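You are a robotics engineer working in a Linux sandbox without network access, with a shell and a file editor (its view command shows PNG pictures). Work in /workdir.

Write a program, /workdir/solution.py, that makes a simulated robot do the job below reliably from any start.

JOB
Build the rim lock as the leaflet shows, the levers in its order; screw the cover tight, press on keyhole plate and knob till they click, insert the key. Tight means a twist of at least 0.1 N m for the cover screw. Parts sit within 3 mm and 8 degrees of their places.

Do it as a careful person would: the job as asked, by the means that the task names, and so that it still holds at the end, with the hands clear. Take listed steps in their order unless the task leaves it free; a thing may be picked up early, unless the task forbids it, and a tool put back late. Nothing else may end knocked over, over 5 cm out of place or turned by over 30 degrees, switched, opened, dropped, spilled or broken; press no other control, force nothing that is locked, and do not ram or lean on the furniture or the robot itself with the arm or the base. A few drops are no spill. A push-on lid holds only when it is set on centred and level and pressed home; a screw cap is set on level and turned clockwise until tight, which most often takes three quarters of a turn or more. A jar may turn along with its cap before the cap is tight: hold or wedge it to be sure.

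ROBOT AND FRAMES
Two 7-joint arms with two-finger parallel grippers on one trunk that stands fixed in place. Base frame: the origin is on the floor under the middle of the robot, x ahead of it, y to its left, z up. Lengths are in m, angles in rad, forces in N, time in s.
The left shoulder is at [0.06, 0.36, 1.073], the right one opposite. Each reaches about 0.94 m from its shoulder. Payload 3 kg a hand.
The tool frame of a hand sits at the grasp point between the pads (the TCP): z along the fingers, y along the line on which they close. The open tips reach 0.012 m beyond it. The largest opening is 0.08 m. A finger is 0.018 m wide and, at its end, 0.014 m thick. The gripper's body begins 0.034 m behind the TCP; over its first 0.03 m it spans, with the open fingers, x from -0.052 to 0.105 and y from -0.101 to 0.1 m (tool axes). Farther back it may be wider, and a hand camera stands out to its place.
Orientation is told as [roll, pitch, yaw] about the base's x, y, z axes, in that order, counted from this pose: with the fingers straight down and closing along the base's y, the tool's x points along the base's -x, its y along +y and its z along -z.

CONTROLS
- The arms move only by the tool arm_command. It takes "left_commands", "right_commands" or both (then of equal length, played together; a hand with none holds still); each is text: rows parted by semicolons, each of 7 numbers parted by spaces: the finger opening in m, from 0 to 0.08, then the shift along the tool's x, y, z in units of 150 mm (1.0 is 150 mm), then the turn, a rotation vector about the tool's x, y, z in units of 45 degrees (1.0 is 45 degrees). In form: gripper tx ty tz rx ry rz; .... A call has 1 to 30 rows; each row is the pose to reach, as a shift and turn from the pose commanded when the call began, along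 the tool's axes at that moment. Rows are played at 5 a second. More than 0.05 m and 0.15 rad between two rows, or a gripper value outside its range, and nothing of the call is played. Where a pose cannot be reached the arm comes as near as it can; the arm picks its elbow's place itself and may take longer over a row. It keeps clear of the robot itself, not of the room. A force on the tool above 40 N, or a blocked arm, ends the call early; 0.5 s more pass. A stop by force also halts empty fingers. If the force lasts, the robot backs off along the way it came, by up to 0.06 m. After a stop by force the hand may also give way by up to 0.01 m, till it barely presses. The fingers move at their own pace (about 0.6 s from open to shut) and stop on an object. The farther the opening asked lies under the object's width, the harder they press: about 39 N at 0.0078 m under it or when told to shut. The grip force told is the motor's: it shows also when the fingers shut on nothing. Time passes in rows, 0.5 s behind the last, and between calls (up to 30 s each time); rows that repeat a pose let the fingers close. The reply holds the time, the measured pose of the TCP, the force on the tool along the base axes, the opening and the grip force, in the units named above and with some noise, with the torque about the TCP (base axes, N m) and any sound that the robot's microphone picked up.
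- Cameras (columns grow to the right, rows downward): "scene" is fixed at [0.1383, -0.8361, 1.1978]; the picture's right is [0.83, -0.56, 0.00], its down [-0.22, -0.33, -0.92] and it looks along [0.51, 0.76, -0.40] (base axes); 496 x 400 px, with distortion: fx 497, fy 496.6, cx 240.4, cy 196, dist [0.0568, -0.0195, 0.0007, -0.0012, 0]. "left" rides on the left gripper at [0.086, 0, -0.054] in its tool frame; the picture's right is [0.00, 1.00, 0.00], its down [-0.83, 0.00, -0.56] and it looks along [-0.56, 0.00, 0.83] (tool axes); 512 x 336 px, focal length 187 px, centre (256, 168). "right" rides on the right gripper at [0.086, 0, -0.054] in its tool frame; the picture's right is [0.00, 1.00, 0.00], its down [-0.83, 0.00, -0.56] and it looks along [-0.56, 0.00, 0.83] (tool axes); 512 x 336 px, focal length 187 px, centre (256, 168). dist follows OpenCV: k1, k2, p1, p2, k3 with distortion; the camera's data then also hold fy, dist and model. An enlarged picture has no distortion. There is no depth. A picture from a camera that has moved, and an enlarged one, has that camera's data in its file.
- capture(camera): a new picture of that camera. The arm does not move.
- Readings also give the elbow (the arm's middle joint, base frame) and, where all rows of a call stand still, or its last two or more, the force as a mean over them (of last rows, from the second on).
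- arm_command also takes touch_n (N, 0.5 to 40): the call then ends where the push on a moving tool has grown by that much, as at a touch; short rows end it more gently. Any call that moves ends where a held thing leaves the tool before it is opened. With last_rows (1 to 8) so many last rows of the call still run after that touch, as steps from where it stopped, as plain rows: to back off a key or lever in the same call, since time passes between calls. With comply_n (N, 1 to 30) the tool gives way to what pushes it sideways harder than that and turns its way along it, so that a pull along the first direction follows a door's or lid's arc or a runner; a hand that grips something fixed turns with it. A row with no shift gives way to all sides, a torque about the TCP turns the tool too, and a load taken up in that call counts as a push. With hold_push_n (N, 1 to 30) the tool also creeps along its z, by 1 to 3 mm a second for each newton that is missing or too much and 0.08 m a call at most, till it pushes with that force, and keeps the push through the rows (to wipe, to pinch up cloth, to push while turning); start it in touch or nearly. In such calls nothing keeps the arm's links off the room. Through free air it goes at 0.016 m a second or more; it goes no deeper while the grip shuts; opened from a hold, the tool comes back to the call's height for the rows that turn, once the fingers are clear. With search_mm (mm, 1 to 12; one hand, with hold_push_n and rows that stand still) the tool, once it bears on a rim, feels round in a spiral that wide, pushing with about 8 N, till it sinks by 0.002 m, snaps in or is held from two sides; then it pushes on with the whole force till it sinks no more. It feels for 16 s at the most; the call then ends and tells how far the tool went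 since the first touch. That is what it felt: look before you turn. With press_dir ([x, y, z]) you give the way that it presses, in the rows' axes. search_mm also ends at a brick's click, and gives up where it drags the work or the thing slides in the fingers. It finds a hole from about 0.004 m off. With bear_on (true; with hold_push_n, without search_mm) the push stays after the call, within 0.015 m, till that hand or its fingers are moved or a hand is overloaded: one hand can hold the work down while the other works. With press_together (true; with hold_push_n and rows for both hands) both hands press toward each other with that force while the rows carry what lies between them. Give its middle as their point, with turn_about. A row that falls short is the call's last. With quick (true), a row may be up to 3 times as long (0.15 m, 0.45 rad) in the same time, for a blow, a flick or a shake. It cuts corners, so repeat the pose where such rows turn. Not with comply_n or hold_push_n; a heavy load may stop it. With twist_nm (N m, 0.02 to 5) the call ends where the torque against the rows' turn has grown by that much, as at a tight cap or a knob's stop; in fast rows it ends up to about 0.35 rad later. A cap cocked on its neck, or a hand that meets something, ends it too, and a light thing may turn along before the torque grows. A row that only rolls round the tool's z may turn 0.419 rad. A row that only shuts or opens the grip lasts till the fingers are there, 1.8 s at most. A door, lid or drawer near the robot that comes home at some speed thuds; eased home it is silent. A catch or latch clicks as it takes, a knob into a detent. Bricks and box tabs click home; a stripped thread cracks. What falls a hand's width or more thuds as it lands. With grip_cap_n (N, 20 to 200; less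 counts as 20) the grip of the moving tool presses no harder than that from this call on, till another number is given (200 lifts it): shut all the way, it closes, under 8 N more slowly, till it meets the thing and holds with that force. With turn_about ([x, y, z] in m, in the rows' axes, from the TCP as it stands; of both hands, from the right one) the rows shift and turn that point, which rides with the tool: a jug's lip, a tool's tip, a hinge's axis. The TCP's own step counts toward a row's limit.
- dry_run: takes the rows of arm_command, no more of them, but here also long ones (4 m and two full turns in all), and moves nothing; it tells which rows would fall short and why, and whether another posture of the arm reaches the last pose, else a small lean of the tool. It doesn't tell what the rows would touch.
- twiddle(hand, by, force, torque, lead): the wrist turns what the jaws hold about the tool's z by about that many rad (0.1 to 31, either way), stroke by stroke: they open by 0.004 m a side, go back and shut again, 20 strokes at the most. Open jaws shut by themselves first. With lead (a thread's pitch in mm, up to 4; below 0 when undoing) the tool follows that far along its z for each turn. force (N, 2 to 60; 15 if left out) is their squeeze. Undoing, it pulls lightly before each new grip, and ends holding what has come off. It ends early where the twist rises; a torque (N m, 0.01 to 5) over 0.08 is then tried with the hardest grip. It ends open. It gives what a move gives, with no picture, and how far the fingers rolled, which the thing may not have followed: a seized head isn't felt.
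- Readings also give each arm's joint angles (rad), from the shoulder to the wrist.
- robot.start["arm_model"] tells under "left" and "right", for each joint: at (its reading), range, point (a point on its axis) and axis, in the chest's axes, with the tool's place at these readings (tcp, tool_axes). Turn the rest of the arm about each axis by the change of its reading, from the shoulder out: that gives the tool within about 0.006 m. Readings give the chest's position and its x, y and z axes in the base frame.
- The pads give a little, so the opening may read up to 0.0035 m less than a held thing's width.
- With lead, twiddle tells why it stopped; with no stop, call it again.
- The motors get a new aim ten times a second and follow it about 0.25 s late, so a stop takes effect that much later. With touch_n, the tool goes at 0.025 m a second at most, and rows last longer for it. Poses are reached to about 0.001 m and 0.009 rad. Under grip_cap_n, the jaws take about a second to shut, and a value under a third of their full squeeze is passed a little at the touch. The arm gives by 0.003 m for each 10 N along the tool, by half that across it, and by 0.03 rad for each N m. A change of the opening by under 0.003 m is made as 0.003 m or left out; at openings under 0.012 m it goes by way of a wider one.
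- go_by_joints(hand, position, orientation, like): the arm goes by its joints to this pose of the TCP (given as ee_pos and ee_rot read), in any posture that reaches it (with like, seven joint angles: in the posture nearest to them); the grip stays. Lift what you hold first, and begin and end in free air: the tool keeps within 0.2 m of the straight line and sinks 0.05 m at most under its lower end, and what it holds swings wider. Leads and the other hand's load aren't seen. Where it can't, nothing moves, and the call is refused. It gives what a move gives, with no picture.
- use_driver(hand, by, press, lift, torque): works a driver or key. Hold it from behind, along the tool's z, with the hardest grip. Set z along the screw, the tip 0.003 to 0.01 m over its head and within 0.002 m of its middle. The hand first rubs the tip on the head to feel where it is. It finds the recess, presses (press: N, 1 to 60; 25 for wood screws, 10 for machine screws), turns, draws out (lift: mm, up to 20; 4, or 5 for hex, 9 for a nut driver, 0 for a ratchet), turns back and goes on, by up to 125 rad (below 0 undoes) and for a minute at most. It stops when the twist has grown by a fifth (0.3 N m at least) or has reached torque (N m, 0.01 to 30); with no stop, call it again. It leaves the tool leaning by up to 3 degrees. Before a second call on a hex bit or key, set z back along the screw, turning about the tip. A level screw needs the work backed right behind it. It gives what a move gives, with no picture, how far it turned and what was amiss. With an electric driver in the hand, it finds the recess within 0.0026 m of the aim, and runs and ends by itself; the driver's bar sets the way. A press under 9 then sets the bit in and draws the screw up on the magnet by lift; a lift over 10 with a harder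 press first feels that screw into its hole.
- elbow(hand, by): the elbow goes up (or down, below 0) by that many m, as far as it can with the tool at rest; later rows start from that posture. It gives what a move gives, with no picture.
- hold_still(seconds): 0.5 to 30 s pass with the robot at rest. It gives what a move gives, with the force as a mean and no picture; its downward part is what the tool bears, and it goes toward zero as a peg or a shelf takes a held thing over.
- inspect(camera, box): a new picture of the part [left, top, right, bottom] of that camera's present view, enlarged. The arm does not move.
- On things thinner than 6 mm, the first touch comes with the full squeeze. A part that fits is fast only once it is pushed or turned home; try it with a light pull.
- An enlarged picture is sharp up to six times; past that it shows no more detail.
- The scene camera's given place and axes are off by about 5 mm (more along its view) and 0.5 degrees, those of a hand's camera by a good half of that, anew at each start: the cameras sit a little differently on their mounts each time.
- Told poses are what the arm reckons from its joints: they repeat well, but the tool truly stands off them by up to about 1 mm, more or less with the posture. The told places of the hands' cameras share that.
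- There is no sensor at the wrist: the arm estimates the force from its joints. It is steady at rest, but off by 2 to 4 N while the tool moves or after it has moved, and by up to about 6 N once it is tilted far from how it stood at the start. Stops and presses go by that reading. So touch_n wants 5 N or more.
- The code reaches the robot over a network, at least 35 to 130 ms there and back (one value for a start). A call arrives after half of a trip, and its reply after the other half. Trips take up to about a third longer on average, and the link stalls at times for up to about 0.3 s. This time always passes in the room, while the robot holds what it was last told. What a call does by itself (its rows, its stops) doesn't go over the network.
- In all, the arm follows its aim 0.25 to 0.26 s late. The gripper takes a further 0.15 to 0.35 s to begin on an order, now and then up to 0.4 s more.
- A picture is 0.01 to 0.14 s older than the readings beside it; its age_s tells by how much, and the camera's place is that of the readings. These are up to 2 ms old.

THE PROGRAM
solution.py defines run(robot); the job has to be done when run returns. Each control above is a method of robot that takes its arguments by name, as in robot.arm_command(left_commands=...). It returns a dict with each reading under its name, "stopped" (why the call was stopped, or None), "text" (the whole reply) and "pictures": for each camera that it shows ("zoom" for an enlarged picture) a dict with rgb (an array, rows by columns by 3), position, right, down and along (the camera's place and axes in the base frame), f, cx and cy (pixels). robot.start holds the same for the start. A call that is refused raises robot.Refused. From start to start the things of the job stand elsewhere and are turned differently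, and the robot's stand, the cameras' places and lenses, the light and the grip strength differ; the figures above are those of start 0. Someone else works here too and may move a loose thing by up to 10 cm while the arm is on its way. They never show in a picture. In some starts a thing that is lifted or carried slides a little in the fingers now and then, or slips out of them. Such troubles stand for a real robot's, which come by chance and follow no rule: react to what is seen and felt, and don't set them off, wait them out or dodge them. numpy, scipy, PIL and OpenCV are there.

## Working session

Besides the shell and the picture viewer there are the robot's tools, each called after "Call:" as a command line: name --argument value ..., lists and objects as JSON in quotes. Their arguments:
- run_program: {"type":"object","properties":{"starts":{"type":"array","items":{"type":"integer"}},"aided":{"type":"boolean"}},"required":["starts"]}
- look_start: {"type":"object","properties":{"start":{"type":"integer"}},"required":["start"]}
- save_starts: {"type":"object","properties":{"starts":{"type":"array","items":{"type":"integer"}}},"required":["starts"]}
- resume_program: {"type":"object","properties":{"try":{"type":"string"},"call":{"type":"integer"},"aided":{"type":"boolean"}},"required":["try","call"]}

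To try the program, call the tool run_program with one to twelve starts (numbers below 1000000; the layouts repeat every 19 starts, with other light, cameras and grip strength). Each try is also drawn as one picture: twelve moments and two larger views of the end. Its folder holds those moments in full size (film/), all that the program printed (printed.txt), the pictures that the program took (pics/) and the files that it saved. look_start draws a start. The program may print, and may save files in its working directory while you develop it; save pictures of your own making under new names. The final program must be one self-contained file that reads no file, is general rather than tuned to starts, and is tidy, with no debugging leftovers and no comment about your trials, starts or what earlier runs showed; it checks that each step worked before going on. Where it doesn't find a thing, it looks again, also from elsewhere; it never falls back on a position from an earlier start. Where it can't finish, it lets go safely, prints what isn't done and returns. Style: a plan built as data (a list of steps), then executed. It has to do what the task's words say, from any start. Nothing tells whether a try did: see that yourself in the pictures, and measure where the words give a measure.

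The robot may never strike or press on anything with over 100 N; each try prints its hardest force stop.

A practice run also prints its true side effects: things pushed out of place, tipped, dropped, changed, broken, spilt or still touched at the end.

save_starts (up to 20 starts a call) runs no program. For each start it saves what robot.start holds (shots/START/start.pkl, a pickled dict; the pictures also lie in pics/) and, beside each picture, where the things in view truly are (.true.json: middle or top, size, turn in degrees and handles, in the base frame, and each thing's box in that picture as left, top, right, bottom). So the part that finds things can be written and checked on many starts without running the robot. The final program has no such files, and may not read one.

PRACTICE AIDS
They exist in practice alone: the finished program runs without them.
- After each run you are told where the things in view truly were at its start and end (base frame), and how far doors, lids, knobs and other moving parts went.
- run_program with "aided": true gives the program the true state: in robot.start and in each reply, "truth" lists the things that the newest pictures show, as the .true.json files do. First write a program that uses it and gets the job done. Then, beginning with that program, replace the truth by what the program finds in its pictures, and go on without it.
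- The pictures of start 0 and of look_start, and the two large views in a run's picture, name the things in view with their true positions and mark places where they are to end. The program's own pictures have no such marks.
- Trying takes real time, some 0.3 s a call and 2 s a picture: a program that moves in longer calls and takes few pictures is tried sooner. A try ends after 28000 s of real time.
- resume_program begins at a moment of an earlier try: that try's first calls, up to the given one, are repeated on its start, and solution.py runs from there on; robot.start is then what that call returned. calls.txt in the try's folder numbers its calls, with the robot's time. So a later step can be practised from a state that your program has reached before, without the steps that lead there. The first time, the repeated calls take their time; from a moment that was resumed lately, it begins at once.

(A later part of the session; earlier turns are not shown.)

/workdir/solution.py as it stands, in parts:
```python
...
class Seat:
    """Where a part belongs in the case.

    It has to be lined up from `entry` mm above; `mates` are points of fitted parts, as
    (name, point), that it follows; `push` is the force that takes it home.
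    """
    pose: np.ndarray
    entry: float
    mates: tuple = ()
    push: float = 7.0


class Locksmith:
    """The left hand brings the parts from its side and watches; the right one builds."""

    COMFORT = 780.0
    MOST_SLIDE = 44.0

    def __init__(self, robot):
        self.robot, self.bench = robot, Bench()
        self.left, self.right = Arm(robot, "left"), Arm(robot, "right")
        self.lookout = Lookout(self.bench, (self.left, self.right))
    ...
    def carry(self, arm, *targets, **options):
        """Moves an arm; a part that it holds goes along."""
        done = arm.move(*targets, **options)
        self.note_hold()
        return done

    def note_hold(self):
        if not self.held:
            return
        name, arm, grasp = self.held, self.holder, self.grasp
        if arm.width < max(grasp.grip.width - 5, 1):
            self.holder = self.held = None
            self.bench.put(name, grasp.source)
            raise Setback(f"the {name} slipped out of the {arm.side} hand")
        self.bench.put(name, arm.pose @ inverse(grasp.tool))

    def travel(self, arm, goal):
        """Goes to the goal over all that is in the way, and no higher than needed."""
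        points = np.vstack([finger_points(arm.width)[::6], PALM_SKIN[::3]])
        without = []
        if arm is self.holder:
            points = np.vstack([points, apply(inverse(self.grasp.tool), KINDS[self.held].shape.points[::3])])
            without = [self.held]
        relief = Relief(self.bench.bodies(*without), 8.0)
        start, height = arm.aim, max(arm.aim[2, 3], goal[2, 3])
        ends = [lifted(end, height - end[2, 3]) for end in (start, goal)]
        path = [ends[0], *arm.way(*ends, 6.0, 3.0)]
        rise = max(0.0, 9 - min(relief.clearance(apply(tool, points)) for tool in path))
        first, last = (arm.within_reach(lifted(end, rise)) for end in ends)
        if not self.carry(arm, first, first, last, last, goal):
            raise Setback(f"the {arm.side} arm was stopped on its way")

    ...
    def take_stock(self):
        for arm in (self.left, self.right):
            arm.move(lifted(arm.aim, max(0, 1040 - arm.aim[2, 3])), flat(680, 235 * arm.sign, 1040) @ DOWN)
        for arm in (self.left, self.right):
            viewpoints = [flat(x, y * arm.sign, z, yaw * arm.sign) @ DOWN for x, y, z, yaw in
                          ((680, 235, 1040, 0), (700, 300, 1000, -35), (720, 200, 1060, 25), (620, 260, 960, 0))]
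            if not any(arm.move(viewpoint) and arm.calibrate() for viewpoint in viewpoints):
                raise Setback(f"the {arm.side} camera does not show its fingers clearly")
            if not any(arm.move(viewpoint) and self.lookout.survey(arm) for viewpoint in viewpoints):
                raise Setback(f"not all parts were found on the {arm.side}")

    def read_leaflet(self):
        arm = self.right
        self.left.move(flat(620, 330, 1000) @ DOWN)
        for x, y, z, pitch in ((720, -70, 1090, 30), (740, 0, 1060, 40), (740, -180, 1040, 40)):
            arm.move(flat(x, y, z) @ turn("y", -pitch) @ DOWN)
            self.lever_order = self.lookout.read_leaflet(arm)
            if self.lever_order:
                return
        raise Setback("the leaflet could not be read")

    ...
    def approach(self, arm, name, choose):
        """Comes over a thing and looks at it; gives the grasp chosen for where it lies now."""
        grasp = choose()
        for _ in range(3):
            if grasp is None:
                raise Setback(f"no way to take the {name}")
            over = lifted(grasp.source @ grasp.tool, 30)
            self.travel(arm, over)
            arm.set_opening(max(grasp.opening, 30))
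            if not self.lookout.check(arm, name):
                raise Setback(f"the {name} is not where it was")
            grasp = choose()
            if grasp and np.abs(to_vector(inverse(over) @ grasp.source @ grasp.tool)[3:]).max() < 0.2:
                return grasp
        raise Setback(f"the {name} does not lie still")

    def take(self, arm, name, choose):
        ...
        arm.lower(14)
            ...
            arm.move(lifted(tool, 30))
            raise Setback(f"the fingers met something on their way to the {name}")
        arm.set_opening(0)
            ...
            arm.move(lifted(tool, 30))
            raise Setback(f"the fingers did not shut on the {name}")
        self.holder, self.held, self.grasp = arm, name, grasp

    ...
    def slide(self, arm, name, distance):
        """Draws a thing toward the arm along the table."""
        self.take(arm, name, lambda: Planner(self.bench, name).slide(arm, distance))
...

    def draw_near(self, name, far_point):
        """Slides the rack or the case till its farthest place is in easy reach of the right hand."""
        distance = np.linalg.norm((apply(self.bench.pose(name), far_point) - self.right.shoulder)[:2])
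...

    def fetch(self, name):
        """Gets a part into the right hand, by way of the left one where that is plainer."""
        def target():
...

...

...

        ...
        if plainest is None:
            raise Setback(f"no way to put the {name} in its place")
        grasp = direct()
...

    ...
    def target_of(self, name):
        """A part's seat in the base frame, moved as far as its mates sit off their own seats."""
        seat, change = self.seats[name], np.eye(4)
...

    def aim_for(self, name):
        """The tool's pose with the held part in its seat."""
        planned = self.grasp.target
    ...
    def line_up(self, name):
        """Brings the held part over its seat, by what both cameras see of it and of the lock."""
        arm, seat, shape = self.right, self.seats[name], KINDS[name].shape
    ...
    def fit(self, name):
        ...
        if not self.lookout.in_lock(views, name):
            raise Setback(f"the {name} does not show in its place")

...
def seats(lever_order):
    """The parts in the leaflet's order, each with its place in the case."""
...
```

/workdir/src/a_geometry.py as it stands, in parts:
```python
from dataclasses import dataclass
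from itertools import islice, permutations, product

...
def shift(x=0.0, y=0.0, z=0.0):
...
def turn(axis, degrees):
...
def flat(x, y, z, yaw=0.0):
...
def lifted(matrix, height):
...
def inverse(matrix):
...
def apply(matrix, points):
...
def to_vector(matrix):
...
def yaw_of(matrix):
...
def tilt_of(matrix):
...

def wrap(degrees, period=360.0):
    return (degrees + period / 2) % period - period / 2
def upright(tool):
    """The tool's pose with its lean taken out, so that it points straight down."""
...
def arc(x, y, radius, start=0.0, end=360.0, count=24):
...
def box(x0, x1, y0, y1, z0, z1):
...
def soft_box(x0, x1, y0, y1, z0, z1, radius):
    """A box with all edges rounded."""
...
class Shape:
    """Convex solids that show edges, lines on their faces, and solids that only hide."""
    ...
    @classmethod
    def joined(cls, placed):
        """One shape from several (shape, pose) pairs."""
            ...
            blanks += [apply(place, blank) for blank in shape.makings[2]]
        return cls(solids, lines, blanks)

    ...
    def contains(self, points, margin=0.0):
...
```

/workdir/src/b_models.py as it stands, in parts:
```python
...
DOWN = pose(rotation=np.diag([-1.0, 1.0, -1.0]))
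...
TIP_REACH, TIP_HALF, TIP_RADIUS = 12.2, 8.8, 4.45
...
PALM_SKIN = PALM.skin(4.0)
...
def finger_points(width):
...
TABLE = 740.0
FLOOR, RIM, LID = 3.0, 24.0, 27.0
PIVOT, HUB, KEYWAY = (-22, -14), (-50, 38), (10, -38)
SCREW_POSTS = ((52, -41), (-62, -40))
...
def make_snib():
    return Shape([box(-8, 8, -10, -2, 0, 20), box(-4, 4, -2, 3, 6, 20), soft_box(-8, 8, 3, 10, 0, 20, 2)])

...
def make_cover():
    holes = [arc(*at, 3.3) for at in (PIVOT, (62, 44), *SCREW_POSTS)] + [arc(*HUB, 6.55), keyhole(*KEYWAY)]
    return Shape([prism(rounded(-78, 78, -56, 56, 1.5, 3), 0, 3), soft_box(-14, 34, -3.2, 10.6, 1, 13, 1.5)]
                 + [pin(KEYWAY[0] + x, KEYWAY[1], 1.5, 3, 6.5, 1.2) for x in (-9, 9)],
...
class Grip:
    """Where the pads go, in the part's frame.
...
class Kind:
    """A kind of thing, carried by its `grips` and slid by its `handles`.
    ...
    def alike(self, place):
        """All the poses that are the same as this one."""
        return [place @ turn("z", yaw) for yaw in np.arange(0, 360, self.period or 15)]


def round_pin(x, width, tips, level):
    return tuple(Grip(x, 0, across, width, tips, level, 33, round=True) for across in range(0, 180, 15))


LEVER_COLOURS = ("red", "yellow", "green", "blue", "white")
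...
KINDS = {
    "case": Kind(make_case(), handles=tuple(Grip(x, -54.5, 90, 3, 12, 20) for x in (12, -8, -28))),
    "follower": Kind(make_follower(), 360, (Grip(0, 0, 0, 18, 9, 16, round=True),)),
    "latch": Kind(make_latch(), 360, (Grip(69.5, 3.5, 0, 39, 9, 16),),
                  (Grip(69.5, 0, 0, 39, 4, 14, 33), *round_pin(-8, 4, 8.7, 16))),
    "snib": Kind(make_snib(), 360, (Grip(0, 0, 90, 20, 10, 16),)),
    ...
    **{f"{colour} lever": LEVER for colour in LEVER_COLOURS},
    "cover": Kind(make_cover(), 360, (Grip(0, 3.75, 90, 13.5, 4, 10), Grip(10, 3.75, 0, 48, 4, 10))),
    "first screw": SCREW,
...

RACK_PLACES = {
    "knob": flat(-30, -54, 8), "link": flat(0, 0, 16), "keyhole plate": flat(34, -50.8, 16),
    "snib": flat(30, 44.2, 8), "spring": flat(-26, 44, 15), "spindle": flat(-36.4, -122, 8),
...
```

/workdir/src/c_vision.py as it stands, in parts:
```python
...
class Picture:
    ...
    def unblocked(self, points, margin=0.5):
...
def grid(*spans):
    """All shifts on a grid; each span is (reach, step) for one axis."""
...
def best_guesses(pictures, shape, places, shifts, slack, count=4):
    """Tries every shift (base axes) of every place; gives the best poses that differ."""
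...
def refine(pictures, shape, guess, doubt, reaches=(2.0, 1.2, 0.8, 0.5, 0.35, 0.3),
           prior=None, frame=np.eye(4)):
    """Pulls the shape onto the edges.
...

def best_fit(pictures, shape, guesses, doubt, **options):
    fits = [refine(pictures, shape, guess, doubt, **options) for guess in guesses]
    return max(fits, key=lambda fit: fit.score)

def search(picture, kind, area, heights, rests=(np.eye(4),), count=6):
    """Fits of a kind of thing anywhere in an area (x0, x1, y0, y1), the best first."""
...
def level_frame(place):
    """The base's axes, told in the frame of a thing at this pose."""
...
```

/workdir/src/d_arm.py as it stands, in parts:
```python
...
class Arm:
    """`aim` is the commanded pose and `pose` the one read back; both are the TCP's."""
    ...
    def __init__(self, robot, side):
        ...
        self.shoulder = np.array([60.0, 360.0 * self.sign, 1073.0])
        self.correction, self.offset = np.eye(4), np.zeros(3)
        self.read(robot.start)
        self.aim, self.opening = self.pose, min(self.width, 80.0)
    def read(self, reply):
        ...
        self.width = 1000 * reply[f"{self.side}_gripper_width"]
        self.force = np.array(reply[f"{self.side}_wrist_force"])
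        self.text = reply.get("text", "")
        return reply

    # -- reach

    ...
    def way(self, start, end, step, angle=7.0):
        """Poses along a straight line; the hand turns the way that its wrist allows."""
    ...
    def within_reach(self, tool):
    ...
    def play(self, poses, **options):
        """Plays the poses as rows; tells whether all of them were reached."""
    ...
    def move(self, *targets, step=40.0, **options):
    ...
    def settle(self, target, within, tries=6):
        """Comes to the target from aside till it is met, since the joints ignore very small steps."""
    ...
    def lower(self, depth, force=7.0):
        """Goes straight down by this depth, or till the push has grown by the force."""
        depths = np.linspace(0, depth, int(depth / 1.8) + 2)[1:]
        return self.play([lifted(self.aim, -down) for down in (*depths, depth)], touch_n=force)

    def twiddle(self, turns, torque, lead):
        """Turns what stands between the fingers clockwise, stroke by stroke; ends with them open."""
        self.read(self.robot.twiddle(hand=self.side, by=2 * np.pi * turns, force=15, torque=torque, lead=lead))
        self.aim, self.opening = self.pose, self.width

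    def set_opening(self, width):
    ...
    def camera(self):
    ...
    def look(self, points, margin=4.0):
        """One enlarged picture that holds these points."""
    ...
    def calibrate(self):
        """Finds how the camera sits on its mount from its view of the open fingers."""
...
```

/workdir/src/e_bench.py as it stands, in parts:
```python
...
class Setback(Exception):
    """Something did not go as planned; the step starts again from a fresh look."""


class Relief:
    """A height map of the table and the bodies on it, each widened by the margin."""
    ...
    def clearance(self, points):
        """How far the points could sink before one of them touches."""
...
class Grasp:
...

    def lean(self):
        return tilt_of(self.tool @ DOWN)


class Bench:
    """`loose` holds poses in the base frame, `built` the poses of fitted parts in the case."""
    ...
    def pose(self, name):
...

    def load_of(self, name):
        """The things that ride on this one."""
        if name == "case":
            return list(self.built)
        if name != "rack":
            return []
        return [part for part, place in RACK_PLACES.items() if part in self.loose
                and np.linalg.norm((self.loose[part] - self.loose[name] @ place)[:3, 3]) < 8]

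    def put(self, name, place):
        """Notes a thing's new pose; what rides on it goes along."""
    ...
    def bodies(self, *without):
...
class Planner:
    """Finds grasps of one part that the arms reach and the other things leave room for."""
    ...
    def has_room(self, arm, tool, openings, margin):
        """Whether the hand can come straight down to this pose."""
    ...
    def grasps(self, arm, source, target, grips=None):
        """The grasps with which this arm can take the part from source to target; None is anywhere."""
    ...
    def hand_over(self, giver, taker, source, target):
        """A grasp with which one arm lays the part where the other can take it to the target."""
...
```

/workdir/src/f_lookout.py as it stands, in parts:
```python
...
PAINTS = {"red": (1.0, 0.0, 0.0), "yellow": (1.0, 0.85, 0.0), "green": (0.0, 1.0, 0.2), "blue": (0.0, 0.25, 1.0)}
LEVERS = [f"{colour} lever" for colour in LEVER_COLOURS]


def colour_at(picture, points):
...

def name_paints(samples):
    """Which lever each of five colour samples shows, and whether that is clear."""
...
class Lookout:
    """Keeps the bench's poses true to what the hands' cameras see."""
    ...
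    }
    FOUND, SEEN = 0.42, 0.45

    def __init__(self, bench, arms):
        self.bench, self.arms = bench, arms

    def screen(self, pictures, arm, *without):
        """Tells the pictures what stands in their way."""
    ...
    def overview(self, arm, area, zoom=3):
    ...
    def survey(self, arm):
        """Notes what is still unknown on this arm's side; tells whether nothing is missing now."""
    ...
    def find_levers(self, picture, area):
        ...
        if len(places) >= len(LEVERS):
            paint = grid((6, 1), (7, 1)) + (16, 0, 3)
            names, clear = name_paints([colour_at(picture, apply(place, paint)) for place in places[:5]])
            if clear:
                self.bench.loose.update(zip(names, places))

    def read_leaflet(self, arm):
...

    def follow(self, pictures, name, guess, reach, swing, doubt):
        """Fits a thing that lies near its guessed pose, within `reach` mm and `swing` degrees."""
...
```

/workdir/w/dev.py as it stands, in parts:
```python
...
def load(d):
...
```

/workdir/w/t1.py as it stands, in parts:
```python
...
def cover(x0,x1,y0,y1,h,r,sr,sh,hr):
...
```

```bash
cd /workdir; python3 - <<'E'
import json
t=json.load(open('shots/0/pics/000_scene.true.json')) if False else None
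import glob
print(glob.glob('shots/0/*'),glob.glob('shots/0/pics/*'))
f=[x for x in glob.glob('shots/0/**/*.true.json',recursive=True) if 'scene' in x][0]
d=json.load(open(f))
for t in (d if isinstance(d,list) else d.get('things',d)): print(t)
E
```

```text
['shots/0/start.pkl', 'shots/0/pics'] ['shots/0/pics/000_scene.png', 'shots/0/pics/000_left.json', 'shots/0/pics/000_left.png', 'shots/0/pics/000_scene.json', 'shots/0/pics/000_scene.true.json', 'shots/0/pics/000_right.true.json', 'shots/0/pics/000_right.png', 'shots/0/pics/000_left.true.json', 'shots/0/pics/000_right.json']
{'name': 'rim lock case', 'centre': [0.783, -0.074, 0.758], 'size': [0.156, 0.112, 0.03], 'yaw': -69.0, 'tilt': 0, 'foot_top_z': [0.743, 0.773], 'box': [245, 182, 332, 226]}
{'name': 'dead bolt', 'centre': [0.858, 0.135, 0.75], 'size': [0.12, 0.024, 0.02], 'yaw': -96.0, 'tilt': 0, 'foot_top_z': [0.74, 0.76], 'box': [246, 166, 276, 183]}
{'name': 'red lever', 'centre': [0.678, 0.149, 0.757], 'size': [0.07, 0.026, 0.003], 'yaw': -101.0, 'tilt': 0, 'foot_top_z': [0.756, 0.759], 'box': [190, 175, 206, 186]}
{'name': 'yellow lever', 'centre': [0.755, 0.239, 0.757], 'size': [0.07, 0.026, 0.003], 'yaw': -101.0, 'tilt': 0, 'foot_top_z': [0.756, 0.759], 'box': [199, 159, 214, 169]}
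{'name': 'green lever', 'centre': [0.621, 0.16, 0.757], 'size': [0.07, 0.026, 0.003], 'yaw': -101.0, 'tilt': 0, 'foot_top_z': [0.756, 0.759], 'box': [167, 178, 183, 190]}
{'name': 'blue lever', 'centre': [0.698, 0.251, 0.757], 'size': [0.07, 0.026, 0.003], 'yaw': -101.0, 'tilt': 0, 'foot_top_z': [0.756, 0.759], 'box': [178, 162, 193, 172]}
{'name': 'white lever', 'centre': [0.735, 0.137, 0.757], 'size': [0.07, 0.026, 0.003], 'yaw': -101.0, 'tilt': 0, 'foot_top_z': [0.756, 0.759], 'box': [212, 172, 229, 183]}
{'name': 'bevelled latch', 'centre': [0.845, 0.304, 0.749], 'size': [0.103, 0.025, 0.019], 'yaw': -95.0, 'tilt': 0, 'foot_top_z': [0.74, 0.759], 'box': [212, 148, 232, 162]}
{'name': 'brass follower', 'centre': [0.657, 0.389, 0.75], 'size': [0.018, 0.029, 0.02], 'yaw': -71.0, 'tilt': 0, 'foot_top_z': [0.74, 0.76], 'box': [143, 153, 153, 163]}
{'name': 'latch spring', 'centre': [0.83, -0.258, 0.759], 'size': [0.026, 0.008, 0.008], 'yaw': -92.0, 'tilt': 0, 'foot_top_z': [0.755, 0.763], 'box': [360, 223, 373, 231]}
{'name': 'copper link', 'centre': [0.785, -0.282, 0.758], 'size': [0.054, 0.012, 0.004], 'yaw': -92.0, 'tilt': 0, 'foot_top_z': [0.756, 0.76], 'box': [348, 232, 371, 246]}
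{'name': 'snib slide', 'centre': [0.828, -0.314, 0.758], 'size': [0.016, 0.02, 0.02], 'yaw': -92.0, 'tilt': 0, 'foot_top_z': [0.748, 0.768], 'box': [380, 232, 395, 247]}
{'name': 'black lock cover', 'centre': [0.698, -0.454, 0.746], 'size': [0.156, 0.112, 0.013], 'yaw': -82.0, 'tilt': 0, 'foot_top_z': [0.74, 0.753], 'box': [338, 273, 470, 351]}
{'name': 'square spindle', 'centre': [0.664, -0.242, 0.773], 'size': [0.008, 0.008, 0.05], 'yaw': -92.0, 'tilt': 0, 'foot_top_z': [0.748, 0.798], 'box': [294, 226, 300, 243]}
{'name': 'brass rose', 'centre': [0.646, 0.261, 0.752], 'size': [0.034, 0.032, 0.009], 'yaw': -101.0, 'tilt': 0, 'foot_top_z': [0.748, 0.757], 'box': [157, 168, 171, 175]}
{'name': 'long door key', 'centre': [0.664, -0.315, 0.786], 'size': [0.006, 0.026, 0.076], 'yaw': -92.0, 'tilt': 3, 'foot_top_z': [0.747, 0.825], 'box': [318, 230, 332, 260]}
```

```bash
cd /workdir; cp -r src w/src_v1; python3 - <<'E'
import re
def sub(f,a,b,n=1):
    s=open(f).read(); assert s.count(a)>=1,(f,a); open(f,'w').write(s.replace(a,b) if n==0 else s.replace(a,b,n))
m='src/b_models.py'
sub(m,"Shape([box(-8, 8, -10, -2, 0, 20), box(-4, 4, -2, 3, 6, 20), soft_box(-8, 8, 3, 10, 0, 20, 2)])",
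      "Shape([box(-8, 8, -10, -2, 0, 19.8), box(-4.2, 4.2, -2, 2, 6, 19.8),\n                  soft_box(-8.2, 8.2, 2, 10, 0, 20, 1.8)])")
sub(m,"soft_box(-14, 34, -3.2, 10.6, 1, 13, 1.5)","soft_box(-14, 34, -3.4, 10.1, 1, 13.4, 2)")
sub(m,"(Grip(0, 3.75, 90, 13.5, 4, 10), Grip(10, 3.75, 0, 48, 4, 10))","(Grip(0, 3.35, 90, 13.5, 4, 10), Grip(10, 3.35, 0, 48, 4, 10))")
sub(m,'''
RACK_PLACES = {''','''CLOSED_CASE = Kind(Shape.joined([(KINDS["case"].shape, shift()), (KINDS["cover"].shape, shift(z=RIM))], 2.0))

RACK_PLACES = {''')
g='src/a_geometry.py'
sub(g,"def joined(cls, placed):","def joined(cls, placed, spacing=1.0):")
sub(g,"return cls(solids, lines, blanks)","return cls(solids, lines, blanks, spacing)")
sub(g,'''def wrap(''','''def apart(first, second):
    """The level distance between the origins of two poses."""
    return np.linalg.norm((first - second)[:2, 3])


def wrap(''')
sub(g,"from dataclasses import dataclass\n","from dataclasses import dataclass\n")
v='src/c_vision.py'
sub(v,'''def best_fit(pictures, shape, guesses, doubt, **options):
    fits = [refine(pictures, shape, guess, doubt, **options) for guess in guesses]
    return max(fits, key=lambda fit: fit.score)''','''def best_fit(pictures, shape, guesses, doubt, favour=0.0, **options):
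    """The best of the fits from these guesses; another has to beat the first one's score by `favour`."""
    fits = [refine(pictures, shape, guess, doubt, **options) for guess in guesses]
    return max(fits, key=lambda fit: fit.score + favour * (fit is fits[0]))''')
a='src/d_arm.py'
sub(a,'''        self.correction, self.offset = np.eye(4), np.zeros(3)
''','''        self.correction, self.offset, self.clicks = np.eye(4), np.zeros(3), 0
''')
sub(a,'''        self.force = np.array(reply[f"{self.side}_wrist_force"])
        self.text = reply.get("text", "")
''','''        self.text = reply.get("text", "")
        self.clicks += any(line.startswith("heard") and ("snap" in line or "click" in line)
                           for line in self.text.splitlines())
''')
sub(a,'''        depths = np.linspace(0, depth, int(depth / 1.8) + 2)[1:]
        return self.play([lifted(self.aim, -down) for down in (*depths, depth)], touch_n=force)
''','''        start, depths = self.aim, np.linspace(0, depth, int(depth / 1.8) + 2)[1:]
        if not self.play([lifted(start, -down) for down in (*depths, depth)], touch_n=force):
            if "on the row's line" in self.text:
                self.aim = lifted(start, (self.pose - start)[2, 3])
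''')
sub(a,'''        self.read(self.robot.twiddle(hand=self.side, by=2 * np.pi * turns, force=15, torque=torque, lead=lead))
        self.aim, self.opening = self.pose, self.width
''','''        reply = self.read(self.robot.twiddle(hand=self.side, by=2 * np.pi * turns, force=15, torque=torque, lead=lead))
        self.aim, self.opening = self.pose, self.width
        return reply
''')
e='src/e_bench.py'
sub(e,'''    """Something did not go as planned; the step starts again from a fresh look."""
''','''    """Something did not go as planned; the step starts again, after a search for what is `missing`."""

    def __init__(self, reason, missing=None):
        super().__init__(reason)
        self.missing = missing
''')
sub(e,'''    def load_of(self, name):
        """The things that ride on this one."""
        if name == "case":
            return list(self.built)
        if name != "rack":
            return []
        return [part for part, place in RACK_PLACES.items() if part in self.loose
                and np.linalg.norm((self.loose[part] - self.loose[name] @ place)[:3, 3]) < 8]
''','''    def kind(self, name):
        return CLOSED_CASE if name == "case" and "cover" in self.built else KINDS[name]

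    def carrier_of(self, name):
        """The rack, the tray or the case, if this thing rests on one of them."""
        if name in self.built:
            return "case"
        middle = apply(self.loose[name], KINDS[name].shape.middle)
        for carrier in ("rack", "tray"):
            if carrier in self.loose and name != carrier and 5 < self.loose[name][2, 3] - TABLE < 18:
                below = apply(inverse(self.loose[carrier]), [middle]) * (1, 1, 0) + (0, 0, 1)
                if KINDS[carrier].shape.contains(below)[0]:
                    return carrier
        return None

    def load_of(self, name):
        """The things that ride on this one."""
        return [part for part in (*self.loose, *self.built) if self.carrier_of(part) == name]
''')
sub(e,'''            if carrier in self.loose and name != carrier and''','''            if carrier in self.loose and''')
s=open(e).read()
s=s.replace('''    def lean(self):
        return tilt_of(self.tool @ DOWN)
''','''    def lean(self):
        return tilt_of(self.tool @ DOWN)
''')
open(e,'w').write(s)

f='src/f_lookout.py'
s=open(f).read()
i=s.index('    def follow(self')
s=s[:i]+'''    def is_itself(self, picture, name, place):
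        """Tells a lever from the others by its paint."""
        if name not in LEVERS:
            return True
        paint = apply(place, PAINTED)
        paint = paint[picture.unblocked(paint)]
        tint = tint_of(colour_at(picture, paint))
        return not len(paint) or name == min(LEVERS, key=lambda lever: np.abs(self.tints[lever] - tint).sum())

    def spot(self, pictures, name, area):
        """Searches two views of an area for a thing, which may lie on others; tells whether it was found."""
        kind, first, fits = self.bench.kind(name), pictures[0], []
        twins = [self.bench.pose(other) for other in (*self.bench.loose, *self.bench.built)
                 if other != name and KINDS[other] is kind]
        heights = {TABLE, round(self.bench.pose(name)[2, 3])}
        for rough in search(first, kind, area, heights, count=10):
            sight = first.camera[:3, 3] - apply(rough.pose, kind.shape.middle)
            shifts = np.outer((TABLE + np.arange(0, 36, 1.5) - rough.pose[2, 3]) / sight[2], sight)
            guesses = best_guesses(pictures, kind.shape, [rough.pose], shifts, 1.5, 1)
            fit = best_fit(pictures, kind.shape, guesses, [5, 5, 5, 4, 4, 5], reaches=(3, 2, 1.5, 1, 0.7, 0.6),
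                           frame=pose(kind.shape.middle))
            if (fit.share > self.SPOTTED and self.is_itself(first, name, fit.pose)
                    and all(apart(fit.pose, twin) > 6 for twin in twins if name not in LEVERS)):
                fits.append(fit)
        if fits:
            self.bench.put(name, max(fits, key=lambda fit: fit.score).pose)
        return bool(fits)

    def follow(self, pictures, kind, guess, reach, swing, doubt):
        """Fits a thing that lies near its guessed pose, within `reach` mm and `swing` degrees."""
        if not kind.shows_yaw:
            swing, doubt = 0, [*doubt[:5], 0.01]
        slack = float(np.clip(reach / 8, 0.5, 1.5))
        step = np.degrees(2 * slack / kind.shape.radius)
        middle = pose(apply(guess, kind.shape.middle))
        places = [middle @ turn("z", yaw) @ inverse(middle) @ guess for yaw in grid((swing, step))[:, 0]]
        guesses = best_guesses(pictures, kind.shape, places, grid((reach, slack), (reach, slack)), slack, 2)
        frame = pose(kind.shape.middle) @ level_frame(guess)
        return best_fit(pictures, kind.shape, [guess, *guesses], doubt, favour=0.03, frame=frame)

    def check(self, arm, name):
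        """Measures a loose thing anew from close by."""
        guess, kind = self.bench.pose(name), self.bench.kind(name)
        picture = arm.look(apply(guess, kind.shape.corners), 8)
        fit = self.follow(self.screen([picture], arm, name), kind, guess, 6, 6, [3, 3, 0.6, 0.4, 0.4, 4])
        if fit.share < self.SEEN or not self.is_itself(picture, name, fit.pose):
            raise Setback(f"the {name} is not where it was", name)
        if self.bench.carrier_of(name) == "rack" and name in RACK_PLACES:
            rack = self.bench.pose("rack")
            if apart(fit.pose, rack @ RACK_PLACES[name]) < 8:
                self.bench.put("rack", pose((fit.pose - rack @ RACK_PLACES[name])[:3, 3]) @ rack)
        self.bench.put(name, fit.pose)

    def view_lock(self, arms, points):
        """Each arm's picture of these points; the first arm tells where the lock is, the others follow it."""
        kind, views = self.bench.kind("case"), []
        for arm in arms:
            guess = self.bench.pose("case")
            pair = [arm.look(apply(guess, kind.shape.corners)), arm.look(points, 6)]
            self.screen(pair, arm, "case", *(["cover"] if kind is CLOSED_CASE else []))
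            fit = self.follow(pair, kind, guess, 5, 3, [3, 3, 1.5, 0.5, 0.5, 3])
            if fit.share > self.SEEN:
                if not views:
                    self.bench.put("case", fit.pose)
                pair[1].camera = self.bench.pose("case") @ inverse(fit.pose) @ pair[1].camera
                views.append((arm, pair[1]))
            elif not views:
                raise Setback("the lock is not where it was", "case")
        return views

    def screened(self, views, name):
        return [self.screen([picture], arm, name)[0] for arm, picture in views]

    def in_hand(self, views, name, tool, grasp):
        """Fits a held part, which may have slid or swung between the pads."""
        kind, pictures = KINDS[name], self.screened(views, name)
        spin = 0.01 if not kind.shows_yaw else 4 if grasp.grip.round else 0.7
        step = np.degrees(1.6 / kind.shape.radius)
        for slide, swing in ((6, 3 * step), (12, 30)):
            places = [tool @ turn("y", angle) @ inverse(grasp.tool) for angle in grid((swing, step))[:, 0]]
            slides = grid((slide, 0.75), (0, 1), (slide, 0.75)) @ tool[:3, :3].T
            guesses = [tool @ inverse(grasp.tool), *best_guesses(pictures, kind.shape, places, slides, 0.75, 2)]
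            fit = best_fit(pictures, kind.shape, guesses, [1.5, 0.4, 1.5, 0.5, 2, spin], favour=0.06, frame=grasp.tool)
            if fit.share > self.CLEAR:
                break
        return fit

    def in_lock(self, views, name, guess, play):
        """Fits a part in the lock; it may stand `play` mm higher or lower than guessed, and lean a little."""
        doubt = [1.5, 1.5, play, 2 * play, 2 * play, 3]
        return self.follow(self.screened(views, name), KINDS[name], guess, 2 + play, 3, doubt)
'''
s=s.replace('''    FOUND, SEEN = 0.42, 0.45

    def __init__(self, bench, arms):
        self.bench, self.arms = bench, arms
''','''    FOUND, SEEN, SPOTTED, CLEAR = 0.42, 0.45, 0.5, 0.6

    def __init__(self, bench, arms):
        self.bench, self.arms, self.tints = bench, arms, {}
''')
s=s.replace('''            paint = grid((6, 1), (7, 1)) + (16, 0, 3)
            names, clear = name_paints([colour_at(picture, apply(place, paint)) for place in places[:5]])
            if clear:
                self.bench.loose.update(zip(names, places))
''','''            samples = [colour_at(picture, apply(place, PAINTED)) for place in places[:len(LEVERS)]]
            names, clear = name_paints(samples)
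            if clear:
                self.bench.loose.update(zip(names, places))
                self.tints.update(zip(names, map(tint_of, samples)))
''')
s=s.replace('''LEVERS = [f"{colour} lever" for colour in LEVER_COLOURS]
''','''LEVERS = [f"{colour} lever" for colour in LEVER_COLOURS]
PAINTED = grid((6, 1), (7, 1)) + (16, 0, 3)
''')
s=s.replace('''def name_paints(samples):''','''def tint_of(colour):
    return (colour + 1) / (colour + 1).sum()


def name_paints(samples):''')
open(f,'w').write(s)
E
cat > src/g_locksmith.py <<'E'
from f_lookout import *

# ----------------------------------------------------------------------------
# The skills
# ----------------------------------------------------------------------------


@dataclass
class Seat:
    """Where a part belongs in the case.

    It has to be lined up from `entry` mm above, and is home when it bears less than `slack` mm
    above. `mates` are points of fitted parts, as (name, point), that it follows. A part that
    would hide the case is held `aside` by that many mm for the cameras.
    """
    pose: np.ndarray
    entry: float
    slack: float = 3.0
    mates: tuple = ()
    aside: float = 0.0
    snaps: bool = False


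class Locksmith:
    """The left hand brings the parts from its side and watches; the right one builds."""

    TRIES = 7
    COMFORT, MOST_SLIDE = 780.0, 44.0
    FAR_POINTS = {"rack": (-26, 44, 0), "case": (26, 54, 0)}
    NUDGES = np.vstack([np.zeros((2, 2)), arc(0, 0, 1.0, count=4)])
    PRESS, TORQUE = 32.0, 0.2

    def __init__(self, robot):
        self.robot, self.bench = robot, Bench()
        self.left, self.right = Arm(robot, "left"), Arm(robot, "right")
        self.lookout = Lookout(self.bench, (self.left, self.right))
        self.seats, self.lever_order, self.clicked = {}, None, set()
        self.holder = self.held = self.grasp = None
        self.headroom = 9.0

    def attempt(self, step):
        """Does a step, going at it afresh after each setback; tells whether it is done."""
        missing = None
        for count in range(self.TRIES):
            try:
                if missing:
                    self.find(missing, count)
                step.skill(self, *step.arguments)
                return True
            except (Setback, self.robot.Refused) as setback:
                print(f"{step.label}: {setback}")
                missing = getattr(setback, "missing", None)
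        return False

    def stand_back(self):
        """Puts down what is held and takes both hands clear of the work."""
        for action in (self.put_back, lambda: self.park(self.left), lambda: self.park(self.right)):
            try:
                action()
            except (Setback, self.robot.Refused) as setback:
                print(f"while standing back: {setback}")

    # -- getting about

    def carry(self, arm, *targets, **options):
        """Moves an arm; a part that it holds goes along."""
        done = arm.move(*targets, **options)
        self.note_hold()
        return done

    def note_hold(self):
        """Notes where the held part is, or about where it has fallen."""
        if not self.held:
            return
        name, arm, grasp = self.held, self.holder, self.grasp
        place = arm.pose @ inverse(grasp.tool)
        if arm.width > 1.5 and "left the tool" not in arm.text:
            self.bench.loose[name] = place
            return
        self.holder = self.held = None
        fall = Relief(self.bench.bodies(name), 0.5).clearance(apply(place, KINDS[name].shape.points))
        self.bench.loose[name] = next((end for end in (grasp.source, grasp.target) if apart(end, place) < 8),
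                                      lifted(place, -fall))
        raise Setback(f"the {name} slipped out of the {arm.side} hand")

    def travel(self, arm, goal):
        """Goes to the goal over all that is in the way; a part is carried no higher than needed."""
        points = np.vstack([finger_points(arm.width)[::6], PALM_SKIN[::3]])
        start, height, without = arm.aim, max(arm.aim[2, 3], goal[2, 3]), []
        if arm is self.holder:
            points = np.vstack([points, apply(inverse(self.grasp.tool), KINDS[self.held].shape.points[::3])])
            without = [self.held]
        elif apart(start, goal) > 40:
            height = max(height, TABLE + 110)
        relief = Relief(self.bench.bodies(*without), 8.0)
        ends = [lifted(end, height - end[2, 3]) for end in (start, goal)]
        path = [ends[0], *arm.way(*ends, 6.0, 3.0)]
        rise = max(0.0, self.headroom - min(relief.clearance(apply(tool, points)) for tool in path))
        first, last = (arm.within_reach(lifted(end, rise)) for end in ends)
        if not self.carry(arm, first, first, last, last, goal):
            self.headroom = min(self.headroom + 15, 54)
            raise Setback(f"the {arm.side} arm was stopped on its way")

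    def park(self, arm):
        goal = flat(620, 330 * arm.sign, 930) @ DOWN
        if np.abs(arm.aim - goal).max() > 3:
            self.travel(arm, goal)

    def give_way(self, arm, place, distance):
        if apart(arm.aim, place) < distance:
            self.park(arm)

    def watch(self, place):
        """Puts the left camera where it sees this place from the side, under the right hand."""
        goal = flat(*place[:2, 3], 850, -50) @ shift(x=-240) @ turn("y", -20) @ DOWN
        if np.abs(self.left.aim - goal).max() > 15:
            self.travel(self.left, goal)
        self.left.set_opening(80)

    # -- finding things

    def take_stock(self):
        for arm in (self.left, self.right):
            arm.opening = 80.0
            arm.move(lifted(arm.aim, max(0, 1040 - arm.aim[2, 3])), flat(680, 235 * arm.sign, 1040) @ DOWN)
        for arm in (self.left, self.right):
            viewpoints = [flat(x, y * arm.sign, z, yaw * arm.sign) @ DOWN for x, y, z, yaw in
                          ((680, 235, 1040, 0), (700, 300, 1000, -35), (720, 200, 1060, 25), (620, 260, 960, 0))]
            if not any(arm.move(viewpoint) and arm.calibrate() for viewpoint in viewpoints):
                raise Setback(f"the {arm.side} camera does not show its fingers clearly")
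            if not any(arm.move(viewpoint) and self.lookout.survey(arm) for viewpoint in viewpoints):
                raise Setback(f"not all parts were found on the {arm.side}")

    def read_leaflet(self):
        arm = self.right
        self.left.move(flat(620, 330, 1000) @ DOWN)
        for x, y, z, pitch in ((720, -70, 1090, 30), (740, 0, 1060, 40), (740, -180, 1040, 40)):
            arm.move(flat(x, y, z) @ turn("y", -pitch) @ DOWN)
            self.lever_order = self.lookout.read_leaflet(arm)
            if self.lever_order:
                return
        raise Setback("the leaflet could not be read")

    def find(self, name, count):
        """Searches round a thing's last known place from two sides; the higher the count, the wider."""
        last = pose(apply(self.bench.pose(name), KINDS[name].shape.middle))
        x, y = last[:2, 3]
        arm, other = (self.left, self.right) if y > 60 or self.held else (self.right, self.left)
        self.park(other)
        reach = 100 + 20 * count + 0.7 * KINDS[name].shape.radius
        area = (max(x - reach, 540), min(x + reach, 990), y - reach, y + reach)
        heading = np.degrees(np.arctan2(*((x, y) - arm.shoulder[:2])[::-1])) + (15 if count % 2 else -15)
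        pictures = []
        for swing in (30, -30) if count % 2 else (-30, 30):
            viewpoint = flat(x, y, TABLE + 70 + reach, heading + swing) @ shift(x=70 - reach) @ DOWN
            self.travel(arm, arm.within_reach(viewpoint))
            arm.set_opening(80)
            pictures.append(self.lookout.overview(arm, area))
        carrier = self.bench.carrier_of(name)
        if carrier:
            before = self.bench.pose(name)
            if self.lookout.spot(pictures, carrier, area) and apart(before, self.bench.pose(name)) > 5:
                return
        if not self.lookout.spot(pictures, name, area):
            raise Setback(f"the {name} was not found", name)

    # -- taking and leaving things

    def approach(self, arm, name, choose):
        """Comes over a thing and looks at it; gives the grasp chosen for where it lies now."""
        grasp = choose()
        for _ in range(3):
            if grasp is None:
                raise Setback(f"no way to take the {name}", name)
            over = lifted(grasp.source @ grasp.tool, 30)
            self.travel(arm, over)
            arm.set_opening(max(grasp.opening, 30))
            self.lookout.check(arm, name)
            grasp = choose()
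            if grasp and np.abs(to_vector(inverse(over) @ grasp.source @ grasp.tool)[3:]).max() < 0.2:
                return grasp
        raise Setback(f"the {name} does not lie still")

    def take(self, arm, name, choose):
        grasp = self.approach(arm, name, choose)
        tool = grasp.source @ grasp.tool
        arm.opening = grasp.opening
        arm.move(lifted(tool, 30), lifted(tool, 14))
        arm.lower(14)
        if arm.pose[2, 3] > tool[2, 3] + 2:
            arm.move(lifted(tool, 30))
            raise Setback(f"the fingers met something on their way to the {name}", name)
        arm.set_opening(0)
        if abs(arm.width - grasp.grip.width) > 3.5:
            arm.set_opening(grasp.opening)
            arm.move(lifted(tool, 30))
            raise Setback(f"the fingers did not shut on the {name}", name)
        self.holder, self.held, self.grasp = arm, name, grasp

    def let_go(self, gap):
        """Takes the push off the held part, opens by the gap and rises."""
        arm = self.holder
        self.note_hold()
        self.holder = self.held = None
        if np.linalg.norm((arm.pose - arm.aim)[:3, 3]) > 1.5:
            arm.play([pose(arm.pose[:3, 3], arm.aim[:3, :3])])
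        arm.set_opening(arm.width + gap)
        arm.move(lifted(arm.aim, 30), step=8)

    def lay_down(self, place, gap):
        arm, name = self.holder, self.held
        self.travel(arm, lifted(place @ self.grasp.tool, 8))
        arm.lower(8.5)
        self.let_go(gap)
        self.bench.loose[name] = place

    def put_back(self):
        if self.held:
            self.park(self.left if self.holder is self.right else self.right)
            self.lay_down(self.grasp.source, self.grasp.opening - self.grasp.grip.width)

    def slide(self, arm, name, distance):
        """Draws a thing toward the arm along the table."""
        self.take(arm, name, lambda: Planner(self.bench, name).slide(arm, distance))
        grasp = self.grasp
        arm.move(grasp.target @ inverse(grasp.source) @ arm.aim, step=4)
        self.bench.put(name, arm.pose @ inverse(grasp.tool))
        self.let_go(6)

    def draw_near(self, name):
        """Slides the rack or the case till its farthest place is in easy reach of the right hand."""
        distance = apart(self.bench.pose(name) @ pose(self.FAR_POINTS[name]), pose(self.right.shoulder))
        if distance > self.COMFORT + 8:
            self.park(self.left)
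            self.slide(self.right, name, min(distance - self.COMFORT, self.MOST_SLIDE))

    def fetch(self, name):
        """Gets a part into the right hand, by way of the left one where that is plainer."""
        def direct():
            return next(Planner(self.bench, name).grasps(self.right, self.bench.pose(name), self.target_of(name)), None)

        def by_left():
            return Planner(self.bench, name).hand_over(self.left, self.right, self.bench.pose(name), self.target_of(name))

        plainest = next(Planner(self.bench, name).grasps(self.right, None, self.target_of(name)), None)
        if plainest is None:
            self.draw_near("case")
            raise Setback(f"no way to put the {name} in its place", "case")
        grasp = direct()
        if grasp is None and self.bench.carrier_of(name) == "rack":
            self.draw_near("rack")
        elif grasp is None or grasp.lean() > plainest.lean() + 4 and by_left():
            self.park(self.right)
            if KINDS[name].handles and by_left() is None:
                self.slide(self.left, name, 70)
            self.take(self.left, name, by_left)
            self.lay_down(self.grasp.target, 8)
        self.give_way(self.left, self.bench.pose(name), 300)
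        self.take(self.right, name, direct)

    # -- building

    def target_of(self, name):
        """A part's seat in the base frame, moved as far as its mates sit off their own seats."""
        seat, change = self.seats[name], np.eye(4)
        if seat.mates:
            planned = np.array([apply(self.seats[mate].pose, point) for mate, point in seat.mates])
            actual = np.array([apply(self.bench.built[mate], point) for mate, point in seat.mates])
            a, b = ((points - points.mean(0)) @ (1, 1j, 0) for points in (planned, actual))
            angle = wrap(np.degrees(np.angle(np.vdot(a, b))), 90)
            change = shift(*actual.mean(0)[:2]) @ turn("z", angle) @ shift(*-planned.mean(0)[:2])
        return self.bench.pose("case") @ change @ seat.pose

    def aim_for(self, name):
        """The tool's pose with the held part in its seat."""
        return KINDS[name].nearest(self.target_of(name), self.grasp.target) @ self.grasp.tool

    def hover_for(self, name):
        seat, home = self.seats[name], self.aim_for(name)
        return pose(-seat.aside * upright(home)[:3, 0]) @ lifted(home, seat.entry + 4)

    def note_built(self, name, place):
        """Notes a part's measured place in the case, level and at its seat's height."""
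        place = inverse(self.bench.pose("case")) @ place
        self.bench.loose.pop(name, None)
        self.bench.built[name] = flat(*place[:2, 3], self.seats[name].pose[2, 3], yaw_of(place))

    def line_up(self, name):
        """Brings the held part over its seat, by what both cameras see of it and of the lock."""
        arm, corners = self.right, KINDS[name].shape.corners
        for _ in range(3):
            views = self.lookout.view_lock((arm, self.left), apply(self.bench.pose(name), corners))
            fit = self.lookout.in_hand(views, name, arm.pose, self.grasp)
            if fit.share < self.lookout.SEEN:
                self.put_back()
                raise Setback(f"the {name} was not in the hand as it was taken")
            self.grasp.tool = inverse(fit.pose) @ arm.pose
            self.note_hold()
            for mate in {mate for mate, _ in self.seats[name].mates}:
                seen = self.lookout.in_lock(views, mate, self.bench.pose(mate), 0.3)
                if seen.share > self.lookout.SEEN:
                    self.note_built(mate, seen.pose)
            goal, points = self.hover_for(name), apply(fit.pose, corners)
            if np.linalg.norm(apply(goal @ inverse(arm.pose), points) - points, axis=1).max() < 4:
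                return
            self.carry(arm, goal)

    def insert(self, name):
        """Lowers the held part into its seat; where it bears too early, looks and tries again."""
        arm, seat = self.right, self.seats[name]
        self.give_way(self.left, self.target_of(name), 210)
        self.travel(arm, self.hover_for(name))
        self.watch(self.target_of(name))
        for nudge in self.NUDGES:
            self.line_up(name)
            home = shift(*nudge) @ self.aim_for(name)
            if apart(arm.aim, home) > 8:
                self.carry(arm, lifted(home, seat.entry + 4), step=15)
            arm.settle(lifted(home, seat.entry + 1), 0.25)
            arm.lower(seat.entry + 3)
            self.note_hold()
            if arm.pose[2, 3] < home[2, 3] + seat.slack:
                return
            above = lifted(arm.aim, home[2, 3] + seat.entry + 4 - arm.aim[2, 3])
            self.carry(arm, above, above, self.hover_for(name), step=8)
            if not Planner(self.bench, name).has_room(arm, home, [arm.width], Planner.TIGHT):
                break
        self.put_back()
        raise Setback(f"the {name} did not go into its place")

    def sits(self, name, place):
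        """Measures a part that should be in its seat, and notes where it is."""
        kind = KINDS[name]
        self.watch(place)
        views = self.lookout.view_lock((self.right, self.left), apply(place, kind.shape.corners))
        fit = self.lookout.in_lock(views, name, kind.nearest(self.target_of(name), place), 1.0)
        if fit.share < self.lookout.SEEN:
            raise Setback(f"the {name} does not show in its place", name)
        target = kind.nearest(self.target_of(name), fit.pose) @ pose(kind.shape.middle)
        error = to_vector(inverse(target) @ fit.pose @ pose(kind.shape.middle))
        self.bench.loose[name] = fit.pose
        return np.linalg.norm(error[:3]) < 2.7 and np.degrees(np.linalg.norm(error[3:])) < 7

    def fit(self, name, seat):
        """Puts a part into the case, unless it has fallen into its seat by itself."""
        self.seats[name], arm = seat, self.right
        if self.held and self.holder is not arm:
            self.put_back()
        if not self.held:
            place = self.bench.pose(name)
            if np.linalg.norm((place - self.target_of(name))[:3, 3]) < 4 and self.sits(name, place):
                return self.note_built(name, self.bench.pose(name))
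            self.fetch(name)
        clicks = arm.clicks
        self.insert(name)
        if seat.snaps and arm.clicks == clicks:
            arm.lower(seat.slack + 9, self.PRESS)
        if arm.clicks > clicks:
            self.clicked.add(name)
        self.let_go(Planner.RELEASE)
        if not self.sits(name, self.bench.pose(name)):
            raise Setback(f"the {name} does not sit right")
        self.note_built(name, self.bench.pose(name))

    def fit_lever(self, level, seat):
        self.fit(self.lever_order[level], seat)

    def stand_over(self, name, tips):
        """The handiest upright pose of the right hand over a fitted part, its tips at this height in the case."""
        place = self.bench.pose("case") @ shift(*self.bench.built[name][:2, 3], tips + TIP_REACH)
        tools = [place @ turn("z", yaw) @ DOWN for yaw in range(0, 360, 15)]
        relief = Relief(self.bench.bodies(name), 1.5)
        roomy = [tool for tool in tools if relief.clearance(apply(tool, finger_points(19))) > 0.2]
        return min(roomy or tools, key=self.right.strain)

    def press_home(self, name):
        """Presses on a part with shut fingers till it clicks, unless it has done so already."""
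        if name in self.clicked:
            return
        arm, clicks = self.right, self.right.clicks
        top = self.bench.built[name][2, 3] + KINDS[name].shape.corners[:, 2].max()
        self.travel(arm, self.stand_over(name, top + 30))
        self.lookout.view_lock([arm], apply(self.bench.pose(name), KINDS[name].shape.corners))
        arm.opening = 0.0
        arm.move(self.stand_over(name, top + 10))
        arm.lower(24, self.PRESS + 5)
        arm.move(lifted(arm.aim, 30), step=8)
        if arm.clicks == clicks:
            raise Setback(f"the {name} did not click")
        self.clicked.add(name)

    def tighten(self, name):
        """Turns a screw down with the fingers till it is tight and its head is on the cover."""
        arm, corners = self.right, KINDS[name].shape.corners
        for _ in range(6):
            tool = self.stand_over(name, LID + 1)
            arm.opening = 19.0
            self.travel(arm, lifted(tool, 12))
            arm.lower(12)
            reply = arm.twiddle(4.9, self.TORQUE, 0.05)
            arm.move(lifted(arm.aim, 30), step=8)
            self.watch(self.bench.pose(name))
            views = self.lookout.view_lock((arm, self.left), apply(self.bench.pose(name), corners))
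            down = self.bench.pose("case") @ shift(*self.bench.built[name][:2, 3], LID - 11)
            fit = self.lookout.in_lock(views, name, down, 1.0)
            if reply["stopped"] and fit.share > self.lookout.SEEN and fit.pose[2, 3] < down[2, 3] + 1.2:
                self.bench.built[name] = inverse(self.bench.pose("case")) @ down
                return
        raise Setback(f"the {name} did not get tight")
E
cat > src/h_plan.py <<'E'
from g_locksmith import *

# ----------------------------------------------------------------------------
# The plan
# ----------------------------------------------------------------------------


class Step:
    def __init__(self, label, skill, *arguments):
        self.label, self.skill, self.arguments = label, skill, arguments


def fitting(name, *seat, **options):
    return Step(f"fit the {name}", Locksmith.fit, name, Seat(*seat, **options))


def on(name, *points):
    return tuple((name, point) for point in points)


PLAN = [
    Step("find the parts", Locksmith.take_stock),
    Step("read the leaflet", Locksmith.read_leaflet),
    Step("draw the rack into reach", Locksmith.draw_near, "rack"),
    Step("draw the case into reach", Locksmith.draw_near, "case"),
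    fitting("follower", flat(*HUB, FLOOR), 13),
    fitting("latch", flat(0.2, 22, FLOOR), 22),
    fitting("snib", flat(26, 54.5, FLOOR), 22),
    fitting("spring", flat(-28, 22, FLOOR), 10, slack=2.0),
    fitting("bolt", flat(0.2, -14, FLOOR), 28),
    fitting("link", flat(-28.9, 22, 11), 10, mates=on("follower", (0, -16, 17)) + on("latch", (-8, 0, 17))),
    *(Step(f"fit lever {level + 1}", Locksmith.fit_lever, level, Seat(flat(*PIVOT, 6 + 3 * level), 25 - 3 * level))
      for level in range(len(LEVERS))),
    fitting("cover", flat(0, 0, RIM), 7, aside=45),
    fitting("first screw", flat(*SCREW_POSTS[0], 22.5), 5, slack=2.5),
    Step("tighten the first screw", Locksmith.tighten, "first screw"),
    fitting("second screw", flat(*SCREW_POSTS[1], 22.5), 5, slack=2.5),
    Step("tighten the second screw", Locksmith.tighten, "second screw"),
    fitting("spindle", flat(*HUB, FLOOR), 25, slack=6, mates=on("follower", (-4, 0, 0), (4, 0, 0))),
    fitting("keyhole plate", flat(*KEYWAY, LID), 4.5, slack=2.4, snaps=True,
            mates=on("cover", (1, -38, 0), (19, -38, 0))),
    Step("press the keyhole plate till it clicks", Locksmith.press_home, "keyhole plate"),
    fitting("rose", flat(*HUB, LID), 27, mates=on("spindle", (0, 0, 50))),
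    fitting("key", flat(*KEYWAY, 0), 34, slack=5, mates=on("keyhole plate", (0, 0, 6))),
    fitting("knob", flat(*HUB, 36), 18, slack=12, snaps=True, mates=on("spindle", (-4, 0, 50), (4, 0, 50))),
    Step("press the knob till it clicks", Locksmith.press_home, "knob"),
]


def run(robot):
    locksmith, steps = Locksmith(robot), list(PLAN)
    while steps and locksmith.attempt(steps[0]):
        steps.pop(0)
    locksmith.stand_back()
    print("Not done: " + "; ".join(step.label for step in steps) if steps else "The rim lock is built.")
E
python3 - <<'E'
m='/workdir/src/b_models.py'
s=open(m).read()
s=s.replace('''        return [place @ turn("z", yaw) for yaw in np.arange(0, 360, self.period or 15)]
''','''        return [place @ turn("z", yaw) for yaw in np.arange(0, 360, self.period or 15)]

    def nearest(self, place, other):
        """Of the poses that are the same as this one, the one that is turned most like the other."""
        angle = yaw_of(inverse(place) @ other)
        return place @ turn("z", self.period * round(angle / self.period) if self.period else angle)
''')
open(m,'w').write(s)
E
cat w/dev.py | head -60
```

```text
import sys,pickle,json,glob,time; sys.path.insert(0,'/workdir/src')
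from e_bench import *
np.set_printoptions(suppress=True,linewidth=170,precision=2)
def pad(L,ax):
    m=max(i.shape[1-ax] for i in L)
    return np.concatenate([np.pad(i,[(0,m-i.shape[0]) if ax==1 else (0,0),(0,m-i.shape[1]) if ax==0 else (0,0),(0,0)]) for i in L],ax)
def show(im,w=1500,name='v'):
    k=min(1,w/im.shape[1],1400/im.shape[0]); cv2.imwrite(f'/workdir/w/{name}.png',cv2.resize(im,None,fx=k,fy=k,interpolation=cv2.INTER_AREA))
def bgr(p): return np.ascontiguousarray((255*(p.rgb[:,:,::-1]/255.)**0.75).astype(np.uint8))
def load(d):
    T=d['told']; p=Picture(dict(rgb=d['rgb'],f=d['f'],cx=d['c'][0]+.5,cy=d['c'][1]+.5,position=T[:3,3]/1000,right=T[:3,0],down=T[:3,1],along=T[:3,2]),d['D'])
    p.tool=p.told@inverse(MOUNT); p.blockers=fingers_at(p.tool,d['width']); return p
def draw(p,sh,O,im=None,col=(0,0,255)):
    if im is None: im=bgr(p)
    for q in p.project(apply(O,p.edges_of(sh,O)[0])): cv2.circle(im,tuple((q*8).round().astype(int)),6,col,-1,cv2.LINE_AA,3)
    return im
def truth(s):
    d={}
    for f in glob.glob(f'/workdir/shots/{s%19}/pics/*.true.json'):
        for t in json.load(open(f))['things']: d[t['name']]=t
    return d
def loadfit(r,n):
    d=pickle.load(open(glob.glob(f'/workdir/runs/{r}*')[0]+'/fit%03d.pkl'%n,'rb')); P=[]
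    for q in d['pics']:
        T=q['camera']; p=Picture(dict(rgb=cv2.imdecode(q['rgb'],1),f=q['f'],cx=q['c'][0]+.5,cy=q['c'][1]+.5,position=T[:3,3]/1000,right=T[:3,0],down=T[:3,1],along=T[:3,2]))
        p.blockers=[({'PALM':PALM,'FINGER':FINGER}.get(n) or KINDS[n].shape,T) for n,T in q['blockers']]; P.append(p)
    return P,d
```

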